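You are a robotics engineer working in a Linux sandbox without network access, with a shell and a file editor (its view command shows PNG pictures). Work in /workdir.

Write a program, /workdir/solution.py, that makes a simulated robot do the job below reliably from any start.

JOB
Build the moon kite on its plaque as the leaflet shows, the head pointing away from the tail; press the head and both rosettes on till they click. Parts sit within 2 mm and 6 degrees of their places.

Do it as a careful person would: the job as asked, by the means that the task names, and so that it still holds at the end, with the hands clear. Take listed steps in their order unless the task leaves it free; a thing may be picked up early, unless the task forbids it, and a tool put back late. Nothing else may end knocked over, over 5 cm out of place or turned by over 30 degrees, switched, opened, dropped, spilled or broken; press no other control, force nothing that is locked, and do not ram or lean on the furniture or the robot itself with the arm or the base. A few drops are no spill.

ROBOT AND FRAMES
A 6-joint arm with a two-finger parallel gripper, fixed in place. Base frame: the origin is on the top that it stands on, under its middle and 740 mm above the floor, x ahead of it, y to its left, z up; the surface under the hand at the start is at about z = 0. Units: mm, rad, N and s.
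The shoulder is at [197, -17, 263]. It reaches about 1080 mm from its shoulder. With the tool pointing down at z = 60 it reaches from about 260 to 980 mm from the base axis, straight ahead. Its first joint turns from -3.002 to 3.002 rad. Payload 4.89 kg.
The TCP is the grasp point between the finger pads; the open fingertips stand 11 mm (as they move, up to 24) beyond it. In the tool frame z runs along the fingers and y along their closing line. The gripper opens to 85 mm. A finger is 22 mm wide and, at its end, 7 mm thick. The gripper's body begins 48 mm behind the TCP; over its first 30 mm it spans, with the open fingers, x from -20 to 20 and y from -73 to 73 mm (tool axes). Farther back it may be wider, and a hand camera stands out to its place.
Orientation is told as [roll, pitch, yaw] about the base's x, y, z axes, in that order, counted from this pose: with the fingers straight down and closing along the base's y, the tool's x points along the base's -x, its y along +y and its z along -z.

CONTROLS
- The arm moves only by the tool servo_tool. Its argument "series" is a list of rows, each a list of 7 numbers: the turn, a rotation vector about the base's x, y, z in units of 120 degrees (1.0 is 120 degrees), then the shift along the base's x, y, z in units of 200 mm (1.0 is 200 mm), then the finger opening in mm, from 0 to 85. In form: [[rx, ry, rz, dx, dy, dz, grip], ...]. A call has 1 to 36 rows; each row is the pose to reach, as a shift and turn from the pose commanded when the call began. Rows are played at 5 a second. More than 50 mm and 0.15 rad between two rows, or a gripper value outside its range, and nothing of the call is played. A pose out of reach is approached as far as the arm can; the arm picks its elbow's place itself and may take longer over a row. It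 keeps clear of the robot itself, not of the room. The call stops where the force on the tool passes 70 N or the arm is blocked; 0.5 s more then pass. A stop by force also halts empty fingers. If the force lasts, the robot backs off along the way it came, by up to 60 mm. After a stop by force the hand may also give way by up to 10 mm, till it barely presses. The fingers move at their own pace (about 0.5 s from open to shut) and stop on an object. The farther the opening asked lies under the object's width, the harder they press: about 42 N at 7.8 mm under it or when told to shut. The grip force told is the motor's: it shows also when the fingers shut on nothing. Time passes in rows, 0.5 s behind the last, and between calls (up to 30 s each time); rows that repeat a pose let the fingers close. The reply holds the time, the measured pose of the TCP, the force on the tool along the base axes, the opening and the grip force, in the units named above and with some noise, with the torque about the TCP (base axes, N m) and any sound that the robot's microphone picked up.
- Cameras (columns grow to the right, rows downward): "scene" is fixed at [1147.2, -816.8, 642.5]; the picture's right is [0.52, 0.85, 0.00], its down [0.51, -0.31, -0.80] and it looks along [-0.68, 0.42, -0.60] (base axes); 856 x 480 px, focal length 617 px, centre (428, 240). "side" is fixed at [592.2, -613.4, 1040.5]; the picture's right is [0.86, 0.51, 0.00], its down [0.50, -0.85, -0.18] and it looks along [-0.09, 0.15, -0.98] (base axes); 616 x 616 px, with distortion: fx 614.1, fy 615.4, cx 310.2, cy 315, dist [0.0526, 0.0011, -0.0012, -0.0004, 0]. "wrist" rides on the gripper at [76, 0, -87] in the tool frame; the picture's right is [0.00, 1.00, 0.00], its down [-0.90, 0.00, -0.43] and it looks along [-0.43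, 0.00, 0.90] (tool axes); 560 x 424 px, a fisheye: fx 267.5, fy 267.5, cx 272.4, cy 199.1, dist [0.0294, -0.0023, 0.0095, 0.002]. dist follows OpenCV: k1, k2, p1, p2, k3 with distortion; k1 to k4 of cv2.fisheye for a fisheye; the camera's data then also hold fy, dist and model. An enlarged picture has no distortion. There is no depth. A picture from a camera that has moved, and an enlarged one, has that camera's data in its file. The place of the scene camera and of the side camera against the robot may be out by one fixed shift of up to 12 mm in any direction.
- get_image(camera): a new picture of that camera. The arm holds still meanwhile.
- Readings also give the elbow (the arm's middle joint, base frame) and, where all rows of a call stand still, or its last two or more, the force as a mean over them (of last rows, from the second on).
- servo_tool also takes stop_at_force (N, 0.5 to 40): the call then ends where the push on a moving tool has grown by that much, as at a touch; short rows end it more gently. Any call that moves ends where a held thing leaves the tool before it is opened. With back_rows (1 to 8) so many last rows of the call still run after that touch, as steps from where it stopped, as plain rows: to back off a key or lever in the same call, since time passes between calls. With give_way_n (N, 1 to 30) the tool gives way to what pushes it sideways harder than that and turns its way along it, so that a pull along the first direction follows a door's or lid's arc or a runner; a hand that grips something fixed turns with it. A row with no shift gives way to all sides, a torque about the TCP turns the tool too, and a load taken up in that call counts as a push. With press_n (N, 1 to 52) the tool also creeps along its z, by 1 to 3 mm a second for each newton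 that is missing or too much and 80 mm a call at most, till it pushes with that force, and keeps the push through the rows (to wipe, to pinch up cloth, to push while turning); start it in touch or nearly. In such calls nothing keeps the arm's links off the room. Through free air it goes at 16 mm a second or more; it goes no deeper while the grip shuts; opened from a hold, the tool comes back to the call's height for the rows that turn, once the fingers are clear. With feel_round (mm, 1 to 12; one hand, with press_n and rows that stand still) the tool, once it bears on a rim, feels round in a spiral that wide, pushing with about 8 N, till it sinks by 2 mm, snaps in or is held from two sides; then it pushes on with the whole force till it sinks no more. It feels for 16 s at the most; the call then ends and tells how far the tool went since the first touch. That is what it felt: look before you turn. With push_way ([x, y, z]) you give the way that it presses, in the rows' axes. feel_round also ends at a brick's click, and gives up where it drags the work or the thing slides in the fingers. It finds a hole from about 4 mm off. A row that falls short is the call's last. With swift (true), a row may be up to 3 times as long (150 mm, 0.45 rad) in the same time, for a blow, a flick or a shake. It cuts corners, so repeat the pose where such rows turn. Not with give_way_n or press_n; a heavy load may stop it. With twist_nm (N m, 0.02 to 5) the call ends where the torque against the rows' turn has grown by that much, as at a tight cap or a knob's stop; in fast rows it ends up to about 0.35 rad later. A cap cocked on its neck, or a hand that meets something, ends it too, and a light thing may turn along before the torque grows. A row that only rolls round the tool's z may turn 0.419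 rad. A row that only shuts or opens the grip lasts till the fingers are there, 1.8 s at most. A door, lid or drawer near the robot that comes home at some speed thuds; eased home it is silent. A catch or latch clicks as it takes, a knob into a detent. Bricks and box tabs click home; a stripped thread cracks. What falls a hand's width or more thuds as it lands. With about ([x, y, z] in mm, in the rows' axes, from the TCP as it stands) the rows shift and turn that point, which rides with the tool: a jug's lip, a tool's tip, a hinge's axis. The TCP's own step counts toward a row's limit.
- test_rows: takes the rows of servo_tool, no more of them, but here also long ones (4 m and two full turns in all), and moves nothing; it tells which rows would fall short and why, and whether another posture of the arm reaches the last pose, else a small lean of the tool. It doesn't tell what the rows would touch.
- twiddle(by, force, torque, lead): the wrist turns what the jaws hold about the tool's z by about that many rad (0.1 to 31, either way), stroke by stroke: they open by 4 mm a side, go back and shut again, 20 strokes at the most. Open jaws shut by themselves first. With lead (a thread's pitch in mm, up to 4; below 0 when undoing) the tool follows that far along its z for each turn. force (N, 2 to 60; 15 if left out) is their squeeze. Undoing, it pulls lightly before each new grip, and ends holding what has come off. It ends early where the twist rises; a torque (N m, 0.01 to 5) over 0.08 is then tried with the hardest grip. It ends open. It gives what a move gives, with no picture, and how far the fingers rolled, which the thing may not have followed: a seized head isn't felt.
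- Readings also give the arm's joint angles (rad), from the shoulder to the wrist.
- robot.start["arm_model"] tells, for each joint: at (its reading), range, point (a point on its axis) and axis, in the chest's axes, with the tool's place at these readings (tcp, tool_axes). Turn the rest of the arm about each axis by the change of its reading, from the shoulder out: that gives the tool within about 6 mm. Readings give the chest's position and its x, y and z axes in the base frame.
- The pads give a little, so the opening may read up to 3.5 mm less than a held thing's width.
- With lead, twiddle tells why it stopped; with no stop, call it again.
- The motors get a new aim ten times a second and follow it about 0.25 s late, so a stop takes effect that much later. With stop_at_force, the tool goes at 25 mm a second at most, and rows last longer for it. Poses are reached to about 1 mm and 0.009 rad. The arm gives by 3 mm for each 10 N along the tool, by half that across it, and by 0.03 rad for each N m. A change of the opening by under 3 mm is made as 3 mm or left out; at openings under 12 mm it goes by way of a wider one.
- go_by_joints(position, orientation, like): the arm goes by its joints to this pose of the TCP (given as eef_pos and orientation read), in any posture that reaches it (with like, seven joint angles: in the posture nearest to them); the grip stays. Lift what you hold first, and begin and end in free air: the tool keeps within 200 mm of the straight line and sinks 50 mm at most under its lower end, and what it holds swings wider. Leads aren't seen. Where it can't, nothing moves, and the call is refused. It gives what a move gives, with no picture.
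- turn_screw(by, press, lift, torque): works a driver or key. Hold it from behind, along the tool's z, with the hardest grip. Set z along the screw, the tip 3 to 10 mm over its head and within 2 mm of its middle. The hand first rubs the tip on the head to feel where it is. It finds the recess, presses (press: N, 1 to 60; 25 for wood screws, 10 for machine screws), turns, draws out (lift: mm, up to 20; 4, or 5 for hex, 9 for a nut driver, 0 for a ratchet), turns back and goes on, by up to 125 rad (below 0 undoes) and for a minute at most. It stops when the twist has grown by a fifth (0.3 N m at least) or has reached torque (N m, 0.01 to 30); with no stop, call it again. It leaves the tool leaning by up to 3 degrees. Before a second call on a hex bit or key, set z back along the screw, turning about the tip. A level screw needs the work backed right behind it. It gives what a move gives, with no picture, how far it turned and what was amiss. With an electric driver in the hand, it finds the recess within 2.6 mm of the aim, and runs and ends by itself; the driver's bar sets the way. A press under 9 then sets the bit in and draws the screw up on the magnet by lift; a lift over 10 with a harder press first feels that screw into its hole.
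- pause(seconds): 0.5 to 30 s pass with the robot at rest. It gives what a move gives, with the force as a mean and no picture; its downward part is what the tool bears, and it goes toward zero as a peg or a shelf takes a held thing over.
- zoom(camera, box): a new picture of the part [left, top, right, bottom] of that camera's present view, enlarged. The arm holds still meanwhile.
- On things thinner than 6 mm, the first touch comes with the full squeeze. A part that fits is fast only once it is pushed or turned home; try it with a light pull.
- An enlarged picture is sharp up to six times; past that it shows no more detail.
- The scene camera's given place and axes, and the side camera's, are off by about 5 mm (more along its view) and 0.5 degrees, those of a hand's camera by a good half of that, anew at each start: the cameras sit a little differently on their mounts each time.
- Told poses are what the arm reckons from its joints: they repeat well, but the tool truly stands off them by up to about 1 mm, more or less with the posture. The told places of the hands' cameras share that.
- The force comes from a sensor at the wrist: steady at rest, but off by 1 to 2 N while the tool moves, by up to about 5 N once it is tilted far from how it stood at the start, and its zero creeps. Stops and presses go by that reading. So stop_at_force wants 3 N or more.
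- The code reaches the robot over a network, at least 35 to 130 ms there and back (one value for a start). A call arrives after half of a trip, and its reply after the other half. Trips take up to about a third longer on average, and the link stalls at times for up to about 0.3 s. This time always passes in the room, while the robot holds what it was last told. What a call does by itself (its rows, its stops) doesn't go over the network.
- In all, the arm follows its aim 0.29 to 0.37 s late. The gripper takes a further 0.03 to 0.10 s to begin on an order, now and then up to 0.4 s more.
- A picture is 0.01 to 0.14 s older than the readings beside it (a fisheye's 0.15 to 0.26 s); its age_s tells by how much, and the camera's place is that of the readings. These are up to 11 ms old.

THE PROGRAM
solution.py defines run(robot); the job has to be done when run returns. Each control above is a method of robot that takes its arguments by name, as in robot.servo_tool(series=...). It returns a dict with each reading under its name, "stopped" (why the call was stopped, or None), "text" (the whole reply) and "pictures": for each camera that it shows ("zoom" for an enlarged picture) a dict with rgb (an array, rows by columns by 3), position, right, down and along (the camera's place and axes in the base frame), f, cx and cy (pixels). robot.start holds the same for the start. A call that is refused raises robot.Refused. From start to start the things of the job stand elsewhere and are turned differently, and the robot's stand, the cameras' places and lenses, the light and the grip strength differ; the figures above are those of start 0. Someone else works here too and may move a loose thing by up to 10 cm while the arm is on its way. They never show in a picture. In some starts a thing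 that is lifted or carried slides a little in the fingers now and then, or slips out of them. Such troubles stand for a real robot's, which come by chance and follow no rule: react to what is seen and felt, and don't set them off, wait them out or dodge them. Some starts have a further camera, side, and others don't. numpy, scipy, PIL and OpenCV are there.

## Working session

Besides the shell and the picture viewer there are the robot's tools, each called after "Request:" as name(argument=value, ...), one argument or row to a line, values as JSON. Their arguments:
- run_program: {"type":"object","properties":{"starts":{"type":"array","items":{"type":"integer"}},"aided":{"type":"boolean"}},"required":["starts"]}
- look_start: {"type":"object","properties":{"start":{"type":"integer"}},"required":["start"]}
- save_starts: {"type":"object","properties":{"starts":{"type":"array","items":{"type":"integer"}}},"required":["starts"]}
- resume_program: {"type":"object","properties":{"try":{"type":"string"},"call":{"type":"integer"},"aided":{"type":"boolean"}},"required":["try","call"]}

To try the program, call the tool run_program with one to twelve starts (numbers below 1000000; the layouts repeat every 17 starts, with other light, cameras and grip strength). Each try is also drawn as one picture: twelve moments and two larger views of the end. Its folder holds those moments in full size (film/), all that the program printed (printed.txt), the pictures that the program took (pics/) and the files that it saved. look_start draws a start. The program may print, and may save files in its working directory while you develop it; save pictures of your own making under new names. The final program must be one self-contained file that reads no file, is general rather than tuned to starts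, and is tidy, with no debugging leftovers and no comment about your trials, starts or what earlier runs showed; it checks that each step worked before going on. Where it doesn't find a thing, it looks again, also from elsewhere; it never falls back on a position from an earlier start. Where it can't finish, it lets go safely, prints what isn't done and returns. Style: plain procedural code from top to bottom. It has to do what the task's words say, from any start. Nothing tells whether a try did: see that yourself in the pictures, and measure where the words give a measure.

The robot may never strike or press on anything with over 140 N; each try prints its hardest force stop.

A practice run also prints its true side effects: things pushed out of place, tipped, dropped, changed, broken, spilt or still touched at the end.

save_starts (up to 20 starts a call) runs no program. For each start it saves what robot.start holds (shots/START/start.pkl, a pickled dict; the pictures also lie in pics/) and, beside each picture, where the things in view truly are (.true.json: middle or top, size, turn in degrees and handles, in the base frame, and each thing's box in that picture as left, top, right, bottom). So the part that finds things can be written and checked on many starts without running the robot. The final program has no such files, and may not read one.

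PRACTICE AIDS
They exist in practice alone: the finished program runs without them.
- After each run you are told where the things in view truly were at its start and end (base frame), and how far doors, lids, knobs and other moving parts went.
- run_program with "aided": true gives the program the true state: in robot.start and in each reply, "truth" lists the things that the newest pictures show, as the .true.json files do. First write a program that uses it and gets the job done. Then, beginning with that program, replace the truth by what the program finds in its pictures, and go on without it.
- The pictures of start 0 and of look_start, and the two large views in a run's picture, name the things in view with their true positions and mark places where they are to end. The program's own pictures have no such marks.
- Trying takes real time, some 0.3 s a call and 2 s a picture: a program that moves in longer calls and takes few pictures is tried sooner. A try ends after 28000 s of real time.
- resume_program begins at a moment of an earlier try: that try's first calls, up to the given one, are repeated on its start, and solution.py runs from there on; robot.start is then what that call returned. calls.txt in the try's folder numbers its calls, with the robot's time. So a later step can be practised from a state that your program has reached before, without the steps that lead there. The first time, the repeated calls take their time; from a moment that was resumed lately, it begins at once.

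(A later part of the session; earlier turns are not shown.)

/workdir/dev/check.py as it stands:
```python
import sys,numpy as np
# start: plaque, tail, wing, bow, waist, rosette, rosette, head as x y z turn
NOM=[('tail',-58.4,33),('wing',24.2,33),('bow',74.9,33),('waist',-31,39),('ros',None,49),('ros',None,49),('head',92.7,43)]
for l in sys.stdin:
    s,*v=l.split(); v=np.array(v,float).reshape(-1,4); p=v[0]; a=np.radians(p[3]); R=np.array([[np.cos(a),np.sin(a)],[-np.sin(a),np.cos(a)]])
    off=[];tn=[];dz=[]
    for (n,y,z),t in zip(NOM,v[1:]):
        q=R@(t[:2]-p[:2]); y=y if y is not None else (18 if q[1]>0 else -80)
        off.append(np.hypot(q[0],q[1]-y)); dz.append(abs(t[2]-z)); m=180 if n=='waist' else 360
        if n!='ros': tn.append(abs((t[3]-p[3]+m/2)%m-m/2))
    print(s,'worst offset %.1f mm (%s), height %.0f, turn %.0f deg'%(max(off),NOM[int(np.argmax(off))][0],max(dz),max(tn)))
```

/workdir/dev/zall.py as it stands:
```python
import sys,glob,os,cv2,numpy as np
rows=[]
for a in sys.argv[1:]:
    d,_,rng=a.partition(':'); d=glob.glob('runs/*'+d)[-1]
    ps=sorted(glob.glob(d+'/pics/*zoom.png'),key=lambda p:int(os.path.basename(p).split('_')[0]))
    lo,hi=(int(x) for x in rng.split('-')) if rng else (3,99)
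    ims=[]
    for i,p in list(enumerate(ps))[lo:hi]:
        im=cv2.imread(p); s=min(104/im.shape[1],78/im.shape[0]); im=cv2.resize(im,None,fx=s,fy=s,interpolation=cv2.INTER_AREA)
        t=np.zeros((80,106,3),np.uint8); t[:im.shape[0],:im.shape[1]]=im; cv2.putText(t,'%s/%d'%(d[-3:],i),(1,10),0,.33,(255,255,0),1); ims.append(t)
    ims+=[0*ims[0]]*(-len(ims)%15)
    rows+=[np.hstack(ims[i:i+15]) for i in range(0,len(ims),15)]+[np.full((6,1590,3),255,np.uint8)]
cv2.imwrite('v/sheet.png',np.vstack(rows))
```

Request:
run_program(
  starts=[324,325,326,327,328,329,330,331,332,333,334,335],
)

```text
start 324: the program ran to its end; ended at 283 s after 208 calls; force stops 0; side effects: none; picture: runs/033_start324/film.png
truly, at the start (base frame, mm): kite plaque middle [559.0, -214.0, 26.0], turned -3.0 degrees; crescent tail middle [279.0, -205.0, 21.0], turned 0.0 degrees; kite wing middle [303.0, -312.0, 21.0], turned 3.0 degrees; humming bow middle [790.0, -337.0, 21.0], turned 2.0 degrees; waist piece middle [790.0, -267.0, 21.0], turned 92.0 degrees; rosette middle [807.0, -475.0, 7.0], turned 143.0 degrees; rosette middle [937.0, -208.0, 7.0], turned -126.0 degrees; kite head middle [692.0, -405.0, 7.0], turned -76.0 degrees; leaflet middle [598.0, 66.0, 133.0], turned -3.0 degrees
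truly, at the end (base frame, mm): kite plaque middle [559.0, -214.0, 26.0], turned -3.0 degrees; crescent tail middle [556.0, -272.0, 33.0], turned -3.0 degrees; kite wing middle [560.0, -190.0, 33.0], turned -3.0 degrees; humming bow middle [563.0, -140.0, 33.0], turned -3.0 degrees; waist piece middle [558.0, -245.0, 39.0], turned 177.0 degrees; rosette middle [560.0, -196.0, 49.0], turned 143.0 degrees; rosette middle [555.0, -294.0, 49.0], turned -126.0 degrees; kite head middle [564.0, -122.0, 43.0], turned -4.0 degrees; leaflet middle [598.0, 66.0, 133.0], turned -3.0 degrees
All parts are on the kite.

start 325: the program ran to its end; ended at 276 s after 206 calls; force stops 0; side effects: none; picture: runs/033_start325/film.png
truly, at the start (base frame, mm): kite plaque middle [530.0, -364.0, 26.0], turned -2.0 degrees; crescent tail middle [278.0, -314.0, 21.0], turned -2.0 degrees; kite wing middle [280.0, -416.0, 21.0], turned -2.0 degrees; humming bow middle [790.0, -437.0, 21.0], turned 2.0 degrees; waist piece middle [790.0, -367.0, 21.0], turned 92.0 degrees; rosette middle [877.0, -287.0, 7.0], turned -134.0 degrees; rosette middle [772.0, -286.0, 7.0], turned 78.0 degrees; kite head middle [788.0, -496.0, 7.0], turned -125.0 degrees
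truly, at the end (base frame, mm): kite plaque middle [530.0, -364.0, 26.0], turned -2.0 degrees; crescent tail middle [528.0, -422.0, 33.0], turned -3.0 degrees; kite wing middle [531.0, -340.0, 33.0], turned -2.0 degrees; humming bow middle [533.0, -289.0, 33.0], turned -2.0 degrees; waist piece middle [529.0, -395.0, 39.0], turned 178.0 degrees; rosette middle [530.0, -346.0, 49.0], turned -134.0 degrees; rosette middle [526.0, -444.0, 49.0], turned 78.0 degrees; kite head middle [534.0, -271.0, 43.0], turned -2.0 degrees; leaflet middle [608.0, -53.0, 133.0], turned -1.0 degrees
All parts are on the kite.

start 326: the program ran to its end; ended at 341 s after 222 calls; force stops 0; side effects: none; picture: runs/033_start326/film.png
truly, at the start (base frame, mm): kite plaque middle [560.0, -323.0, 26.0], turned -179.0 degrees; crescent tail middle [280.0, -258.0, 21.0], turned 8.0 degrees; kite wing middle [280.0, -366.0, 21.0], turned -2.0 degrees; humming bow middle [790.0, -387.0, 21.0], turned 2.0 degrees; waist piece middle [790.0, -305.0, 21.0], turned 92.0 degrees; rosette middle [776.0, -493.0, 7.0], turned -88.0 degrees; rosette middle [748.0, -118.0, 7.0], turned -67.0 degrees; kite head middle [927.0, -371.0, 7.0], turned 131.0 degrees; leaflet middle [463.0, -73.0, 133.0], turned 1.0 degrees
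truly, at the end (base frame, mm): kite plaque middle [560.0, -323.0, 26.0], turned -179.0 degrees; crescent tail middle [560.0, -265.0, 33.0], turned -179.0 degrees; kite wing middle [560.0, -347.0, 33.0], turned -179.0 degrees; humming bow middle [561.0, -398.0, 33.0], turned -179.0 degrees; waist piece middle [560.0, -292.0, 39.0], turned -179.0 degrees; rosette middle [559.0, -243.0, 49.0], turned -85.0 degrees; rosette middle [560.0, -341.0, 49.0], turned -68.0 degrees; kite head middle [561.0, -416.0, 43.0], turned -179.0 degrees; leaflet middle [463.0, -73.0, 133.0], turned 1.0 degrees
All parts are on the kite.

start 327: the program ran to its end; ended at 238 s after 178 calls; force stops 0; side effects: none; picture: runs/033_start327/film.png
truly, at the start (base frame, mm): kite plaque middle [483.0, -335.0, 26.0], turned -1.0 degrees; crescent tail middle [228.0, -288.0, 21.0], turned 2.0 degrees; kite wing middle [230.0, -416.0, 21.0], turned -2.0 degrees; humming bow middle [740.0, -437.0, 21.0], turned 2.0 degrees; waist piece middle [740.0, -367.0, 21.0], turned 92.0 degrees; rosette middle [650.0, -366.0, 7.0], turned 7.0 degrees; rosette middle [700.0, -521.0, 7.0], turned 9.0 degrees; kite head middle [587.0, -530.0, 7.0], turned 11.0 degrees
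truly, at the end (base frame, mm): kite plaque middle [482.0, -335.0, 26.0], turned -1.0 degrees; crescent tail middle [481.0, -393.0, 33.0], turned -1.0 degrees; kite wing middle [483.0, -311.0, 33.0], turned -1.0 degrees; humming bow middle [483.0, -260.0, 33.0], turned -1.0 degrees; waist piece middle [482.0, -366.0, 39.0], turned 179.0 degrees; rosette middle [481.0, -415.0, 49.0], turned 7.0 degrees; rosette middle [483.0, -317.0, 49.0], turned 2.0 degrees; kite head middle [484.0, -242.0, 43.0], turned 0.0 degrees; leaflet middle [564.0, -64.0, 133.0], turned -6.0 degrees
All parts are on the kite.

start 328: the program ran to its end; ended at 294 s after 194 calls; force stops 0; side effects: none; picture: runs/033_start328/film.png
truly, at the start (base frame, mm): kite plaque middle [501.0, -319.0, 26.0], turned -175.0 degrees; crescent tail middle [224.0, -238.0, 21.0], turned 6.0 degrees; kite wing middle [230.0, -366.0, 21.0], turned -2.0 degrees; humming bow middle [740.0, -387.0, 21.0], turned 2.0 degrees; waist piece middle [740.0, -317.0, 21.0], turned 92.0 degrees; rosette middle [664.0, -230.0, 7.0], turned 44.0 degrees; rosette middle [668.0, -315.0, 7.0], turned 157.0 degrees; kite head middle [808.0, -112.0, 7.0], turned 4.0 degrees; leaflet middle [514.0, 18.0, 133.0], turned -3.0 degrees
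truly, at the end (base frame, mm): kite plaque middle [501.0, -319.0, 26.0], turned -175.0 degrees; crescent tail middle [495.0, -261.0, 33.0], turned -175.0 degrees; kite wing middle [503.0, -343.0, 33.0], turned -175.0 degrees; humming bow middle [508.0, -394.0, 33.0], turned -174.0 degrees; waist piece middle [497.0, -288.0, 39.0], turned 5.0 degrees; rosette middle [502.0, -337.0, 49.0], turned 44.0 degrees; rosette middle [493.0, -239.0, 49.0], turned 157.0 degrees; kite head middle [509.0, -411.0, 43.0], turned -174.0 degrees; leaflet middle [514.0, 18.0, 133.0], turned -3.0 degrees
All parts are on the kite.

start 329: the program ran to its end; ended at 361 s after 266 calls; force stops 0; side effects: none; picture: runs/033_start329/film.png
truly, at the start (base frame, mm): kite plaque middle [549.0, -370.0, 26.0], turned -7.0 degrees; crescent tail middle [286.0, -291.0, 21.0], turned -5.0 degrees; kite wing middle [280.0, -416.0, 21.0], turned -2.0 degrees; humming bow middle [790.0, -437.0, 21.0], turned 2.0 degrees; waist piece middle [790.0, -367.0, 21.0], turned 92.0 degrees; rosette middle [860.0, -289.0, 7.0], turned 127.0 degrees; rosette middle [902.0, -184.0, 7.0], turned -21.0 degrees; kite head middle [784.0, -211.0, 7.0], turned -126.0 degrees; leaflet middle [600.0, -58.0, 133.0], turned -3.0 degrees
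truly, at the end (base frame, mm): kite plaque middle [549.0, -370.0, 26.0], turned -7.0 degrees; crescent tail middle [541.0, -428.0, 33.0], turned -7.0 degrees; kite wing middle [552.0, -346.0, 33.0], turned -7.0 degrees; humming bow middle [559.0, -296.0, 33.0], turned -7.0 degrees; waist piece middle [545.0, -401.0, 39.0], turned 173.0 degrees; rosette middle [539.0, -449.0, 49.0], turned 134.0 degrees; rosette middle [551.0, -352.0, 49.0], turned -137.0 degrees; kite head middle [561.0, -278.0, 43.0], turned -7.0 degrees; leaflet middle [600.0, -58.0, 133.0], turned -3.0 degrees
All parts are on the kite.

start 330: the program ran to its end; ended at 380 s after 264 calls; force stops 0; side effects: none; picture: runs/033_start330/film.png
truly, at the start (base frame, mm): kite plaque middle [545.0, -276.0, 26.0], turned 10.0 degrees; crescent tail middle [275.0, -250.0, 21.0], turned 7.0 degrees; kite wing middle [280.0, -366.0, 21.0], turned -2.0 degrees; humming bow middle [790.0, -387.0, 21.0], turned 2.0 degrees; waist piece middle [790.0, -317.0, 21.0], turned 92.0 degrees; rosette middle [492.0, -498.0, 7.0], turned 96.0 degrees; rosette middle [929.0, -315.0, 7.0], turned 157.0 degrees; kite head middle [789.0, -442.0, 7.0], turned 163.0 degrees; leaflet middle [632.0, 0.0, 133.0], turned -5.0 degrees
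truly, at the end (base frame, mm): kite plaque middle [545.0, -276.0, 26.0], turned 10.0 degrees; crescent tail middle [556.0, -333.0, 33.0], turned 10.0 degrees; kite wing middle [541.0, -253.0, 33.0], turned 10.0 degrees; humming bow middle [532.0, -203.0, 33.0], turned 10.0 degrees; waist piece middle [551.0, -307.0, 39.0], turned 10.0 degrees; rosette middle [560.0, -355.0, 49.0], turned 96.0 degrees; rosette middle [542.0, -259.0, 49.0], turned 68.0 degrees; kite head middle [529.0, -185.0, 43.0], turned 10.0 degrees; leaflet middle [632.0, 0.0, 133.0], turned -5.0 degrees
All parts are on the kite.

start 331: the program ran to its end; ended at 250 s after 180 calls; force stops 0; side effects: none; picture: runs/033_start331/film.png
truly, at the start (base frame, mm): kite plaque middle [548.0, -279.0, 26.0], turned 3.0 degrees; crescent tail middle [281.0, -237.0, 21.0], turned 8.0 degrees; kite wing middle [280.0, -366.0, 21.0], turned -2.0 degrees; humming bow middle [790.0, -387.0, 21.0], turned 2.0 degrees; waist piece middle [790.0, -317.0, 21.0], turned 92.0 degrees; rosette middle [762.0, -483.0, 7.0], turned 98.0 degrees; rosette middle [431.0, -457.0, 7.0], turned 92.0 degrees; kite head middle [791.0, -178.0, 7.0], turned 76.0 degrees; leaflet middle [482.0, 4.0, 133.0], turned -2.0 degrees
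truly, at the end (base frame, mm): kite plaque middle [549.0, -279.0, 26.0], turned 3.0 degrees; crescent tail middle [551.0, -338.0, 33.0], turned 3.0 degrees; kite wing middle [547.0, -255.0, 33.0], turned 3.0 degrees; humming bow middle [545.0, -204.0, 33.0], turned 3.0 degrees; waist piece middle [550.0, -310.0, 39.0], turned 3.0 degrees; rosette middle [548.0, -261.0, 49.0], turned 98.0 degrees; rosette middle [552.0, -359.0, 49.0], turned 92.0 degrees; kite head middle [544.0, -186.0, 43.0], turned 3.0 degrees; leaflet middle [482.0, 4.0, 133.0], turned -2.0 degrees
All parts are on the kite.

start 332: the program ran to its end; ended at 250 s after 178 calls; force stops 0; side effects: none; picture: runs/033_start332/film.png
truly, at the start (base frame, mm): kite plaque middle [530.0, -249.0, 26.0], turned -3.0 degrees; crescent tail middle [279.0, -211.0, 21.0], turned 3.0 degrees; kite wing middle [280.0, -316.0, 21.0], turned -2.0 degrees; humming bow middle [790.0, -337.0, 21.0], turned 2.0 degrees; waist piece middle [790.0, -267.0, 21.0], turned 92.0 degrees; rosette middle [773.0, -169.0, 7.0], turned -134.0 degrees; rosette middle [673.0, -455.0, 7.0], turned 117.0 degrees; kite head middle [701.0, -148.0, 7.0], turned -2.0 degrees; leaflet middle [530.0, 51.0, 133.0], turned -2.0 degrees
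truly, at the end (base frame, mm): kite plaque middle [530.0, -249.0, 26.0], turned -3.0 degrees; crescent tail middle [527.0, -308.0, 33.0], turned -3.0 degrees; kite wing middle [532.0, -226.0, 33.0], turned -3.0 degrees; humming bow middle [534.0, -174.0, 33.0], turned -3.0 degrees; waist piece middle [528.0, -281.0, 39.0], turned 177.0 degrees; rosette middle [526.0, -329.0, 49.0], turned -134.0 degrees; rosette middle [531.0, -231.0, 49.0], turned 121.0 degrees; kite head middle [535.0, -157.0, 43.0], turned -3.0 degrees; leaflet middle [530.0, 51.0, 133.0], turned -2.0 degrees
All parts are on the kite.

start 333: the program ran to its end; ended at 264 s after 180 calls; force stops 0; side effects: none; picture: runs/033_start333/film.png
truly, at the start (base frame, mm): kite plaque middle [562.0, -309.0, 26.0], turned -1.0 degrees; crescent tail middle [283.0, -312.0, 21.0], turned 5.0 degrees; kite wing middle [280.0, -416.0, 21.0], turned -2.0 degrees; humming bow middle [790.0, -437.0, 21.0], turned 2.0 degrees; waist piece middle [790.0, -367.0, 21.0], turned 92.0 degrees; rosette middle [540.0, -479.0, 7.0], turned 59.0 degrees; rosette middle [679.0, -569.0, 7.0], turned -1.0 degrees; kite head middle [740.0, -298.0, 7.0], turned 155.0 degrees; leaflet middle [518.0, -23.0, 133.0], turned -3.0 degrees
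truly, at the end (base frame, mm): kite plaque middle [562.0, -309.0, 26.0], turned -1.0 degrees; crescent tail middle [561.0, -368.0, 33.0], turned -2.0 degrees; kite wing middle [563.0, -285.0, 33.0], turned -2.0 degrees; humming bow middle [564.0, -234.0, 33.0], turned -1.0 degrees; waist piece middle [562.0, -341.0, 39.0], turned 179.0 degrees; rosette middle [560.0, -389.0, 49.0], turned 59.0 degrees; rosette middle [562.0, -291.0, 49.0], turned -2.0 degrees; kite head middle [564.0, -216.0, 43.0], turned -2.0 degrees; leaflet middle [518.0, -23.0, 133.0], turned -3.0 degrees
All parts are on the kite.

start 334: the program ran to its end; ended at 276 s after 200 calls; force stops 0; side effects: none; picture: runs/033_start334/film.png
truly, at the start (base frame, mm): kite plaque middle [549.0, -331.0, 26.0], turned -2.0 degrees; crescent tail middle [277.0, -302.0, 21.0], turned 2.0 degrees; kite wing middle [267.0, -407.0, 21.0], turned 1.0 degrees; humming bow middle [790.0, -437.0, 21.0], turned 2.0 degrees; waist piece middle [790.0, -367.0, 21.0], turned 92.0 degrees; rosette middle [751.0, -297.0, 7.0], turned -8.0 degrees; rosette middle [702.0, -526.0, 7.0], turned -176.0 degrees; kite head middle [919.0, -400.0, 7.0], turned 110.0 degrees; leaflet middle [476.0, -42.0, 133.0], turned 7.0 degrees
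truly, at the end (base frame, mm): kite plaque middle [549.0, -331.0, 26.0], turned -2.0 degrees; crescent tail middle [548.0, -390.0, 33.0], turned -2.0 degrees; kite wing middle [550.0, -308.0, 33.0], turned -2.0 degrees; humming bow middle [552.0, -256.0, 33.0], turned -2.0 degrees; waist piece middle [549.0, -363.0, 39.0], turned 178.0 degrees; rosette middle [547.0, -411.0, 49.0], turned -8.0 degrees; rosette middle [550.0, -313.0, 49.0], turned -176.0 degrees; kite head middle [552.0, -239.0, 43.0], turned -3.0 degrees; leaflet middle [476.0, -42.0, 133.0], turned 7.0 degrees
All parts are on the kite.

start 335: the program ran to its end; ended at 283 s after 201 calls; force stops 0; side effects: none; picture: runs/033_start335/film.png
truly, at the start (base frame, mm): kite plaque middle [496.0, -322.0, 26.0], turned -84.0 degrees; crescent tail middle [236.0, -288.0, 21.0], turned -3.0 degrees; kite wing middle [230.0, -416.0, 21.0], turned -2.0 degrees; humming bow middle [740.0, -437.0, 21.0], turned 2.0 degrees; waist piece middle [740.0, -367.0, 21.0], turned 92.0 degrees; rosette middle [885.0, -251.0, 7.0], turned 178.0 degrees; rosette middle [803.0, -512.0, 7.0], turned 160.0 degrees; kite head middle [743.0, -499.0, 7.0], turned -95.0 degrees; leaflet middle [502.0, -32.0, 133.0], turned -4.0 degrees
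truly, at the end (base frame, mm): kite plaque middle [496.0, -323.0, 26.0], turned -84.0 degrees; crescent tail middle [437.0, -328.0, 33.0], turned -84.0 degrees; kite wing middle [519.0, -320.0, 33.0], turned -84.0 degrees; humming bow middle [570.0, -315.0, 33.0], turned -84.0 degrees; waist piece middle [465.0, -325.0, 39.0], turned 96.0 degrees; rosette middle [513.0, -321.0, 49.0], turned 178.0 degrees; rosette middle [416.0, -331.0, 49.0], turned 160.0 degrees; kite head middle [588.0, -313.0, 43.0], turned -84.0 degrees; leaflet middle [502.0, -32.0, 133.0], turned -4.0 degrees
All parts are on the kite.
```

```bash
cd /workdir; python3 dev/check.py <<'EOF'
324 559 -214 26 -3 556 -272 33 -3 560 -190 33 -3 563 -140 33 -3 558 -245 39 177 560 -196 49 0 555 -294 49 0 564 -122 43 -4
325 530 -364 26 -2 528 -422 33 -3 531 -340 33 -2 533 -289 33 -2 529 -395 39 178 530 -346 49 0 526 -444 49 0 534 -271 43 -2
326 560 -323 26 -179 560 -265 33 -179 560 -347 33 -179 561 -398 33 -179 560 -292 39 -179 559 -243 49 0 560 -341 49 0 561 -416 43 -179
327 482 -335 26 -1 481 -393 33 -1 483 -311 33 -1 483 -260 33 -1 482 -366 39 179 481 -415 49 0 483 -317 49 0 484 -242 43 0
328 501 -319 26 -175 495 -261 33 -175 503 -343 33 -175 508 -394 33 -174 497 -288 39 5 502 -337 49 0 493 -239 49 0 509 -411 43 -174
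329 549 -370 26 -7 541 -428 33 -7 552 -346 33 -7 559 -296 33 -7 545 -401 39 173 539 -449 49 0 551 -352 49 0 561 -278 43 -7
330 545 -276 26 10 556 -333 33 10 541 -253 33 10 532 -203 33 10 551 -307 39 10 560 -355 49 0 542 -259 49 0 529 -185 43 10
331 549 -279 26 3 551 -338 33 3 547 -255 33 3 545 -204 33 3 550 -310 39 3 548 -261 49 0 552 -359 49 0 544 -186 43 3
332 530 -249 26 -3 527 -308 33 -3 532 -226 33 -3 534 -174 33 -3 528 -281 39 177 526 -329 49 0 531 -231 49 0 535 -157 43 -3
333 562 -309 26 -1 561 -368 33 -2 563 -285 33 -2 564 -234 33 -1 562 -341 39 179 560 -389 49 0 562 -291 49 0 564 -216 43 -2
334 549 -331 26 -2 548 -390 33 -2 550 -308 33 -2 552 -256 33 -2 549 -363 39 178 547 -411 49 0 550 -313 49 0 552 -239 43 -3
335 496 -323 26 -84 437 -328 33 -84 519 -320 33 -84 570 -315 33 -84 465 -325 39 96 513 -321 49 0 416 -331 49 0 588 -313 43 -84
EOF
grep -c zoom runs/033_*/calls.txt | sed 's/runs.033_start//;s/.calls.txt//' | tr '\n' ' '; cmp solution.py runs/033_start335/solution.py && echo final-same
python3 dev/zall.py start324 start325 start326 start329 start330 start334 start335
```

```text
324 worst offset 0.8 mm (bow), height 0, turn 1 deg
325 worst offset 1.2 mm (ros), height 0, turn 1 deg
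326 worst offset 1.1 mm (tail), height 0, turn 0 deg
327 worst offset 0.7 mm (ros), height 0, turn 1 deg
328 worst offset 1.3 mm (waist), height 0, turn 1 deg
329 worst offset 0.9 mm (bow), height 0, turn 0 deg
330 worst offset 1.1 mm (ros), height 0, turn 0 deg
331 worst offset 1.3 mm (tail), height 0, turn 0 deg
332 worst offset 1.4 mm (wing), height 0, turn 0 deg
333 worst offset 1.1 mm (waist), height 0, turn 1 deg
334 worst offset 1.5 mm (waist), height 0, turn 1 deg
335 worst offset 1.4 mm (tail), height 0, turn 0 deg
324:42 325:45 326:42 327:38 328:38 329:55 330:51 331:38 332:38 333:38 334:40 335:40 final-same
```

View /workdir/v/sheet.png

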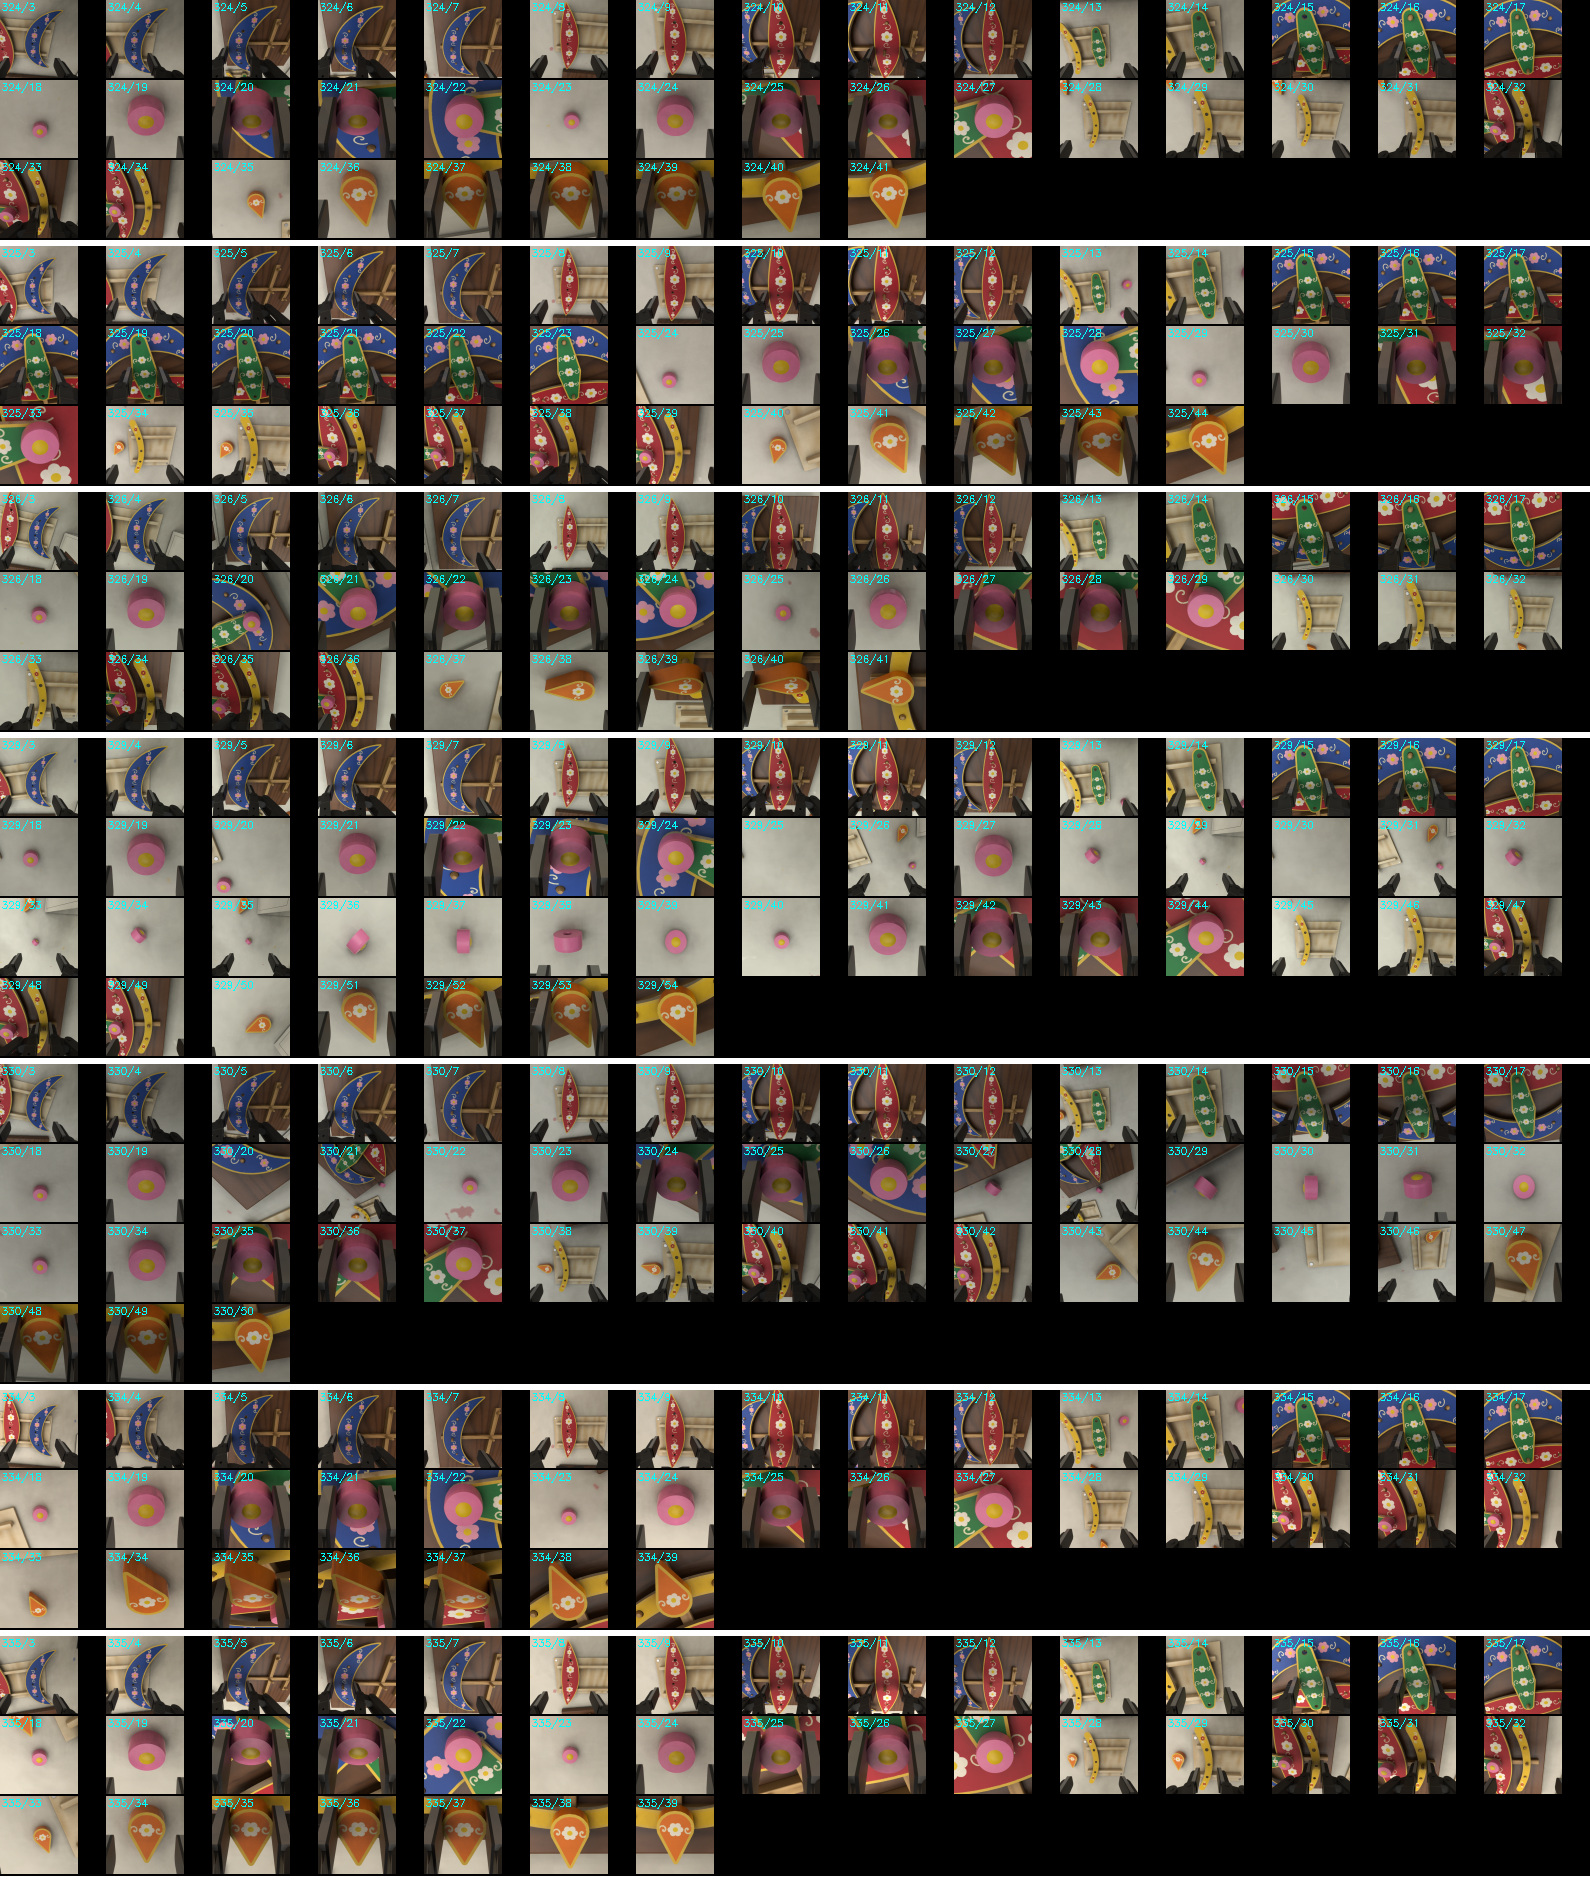

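```bash
cd /workdir && cmp solution.py runs/033_start335/solution.py && echo identical && python3 -m py_compile solution.py && echo compiles && wc -l solution.py && grep -nE "open\(|imread|imwrite|np\.load|pickle|truth|DEBUG|debug" solution.py | head; ls runs | tail -14
```

```text
identical
compiles
1526 solution.py
032_start318
032_start323
033_start324
033_start325
033_start326
033_start327
033_start328
033_start329
033_start330
033_start331
033_start332
033_start333
033_start334
033_start335
```

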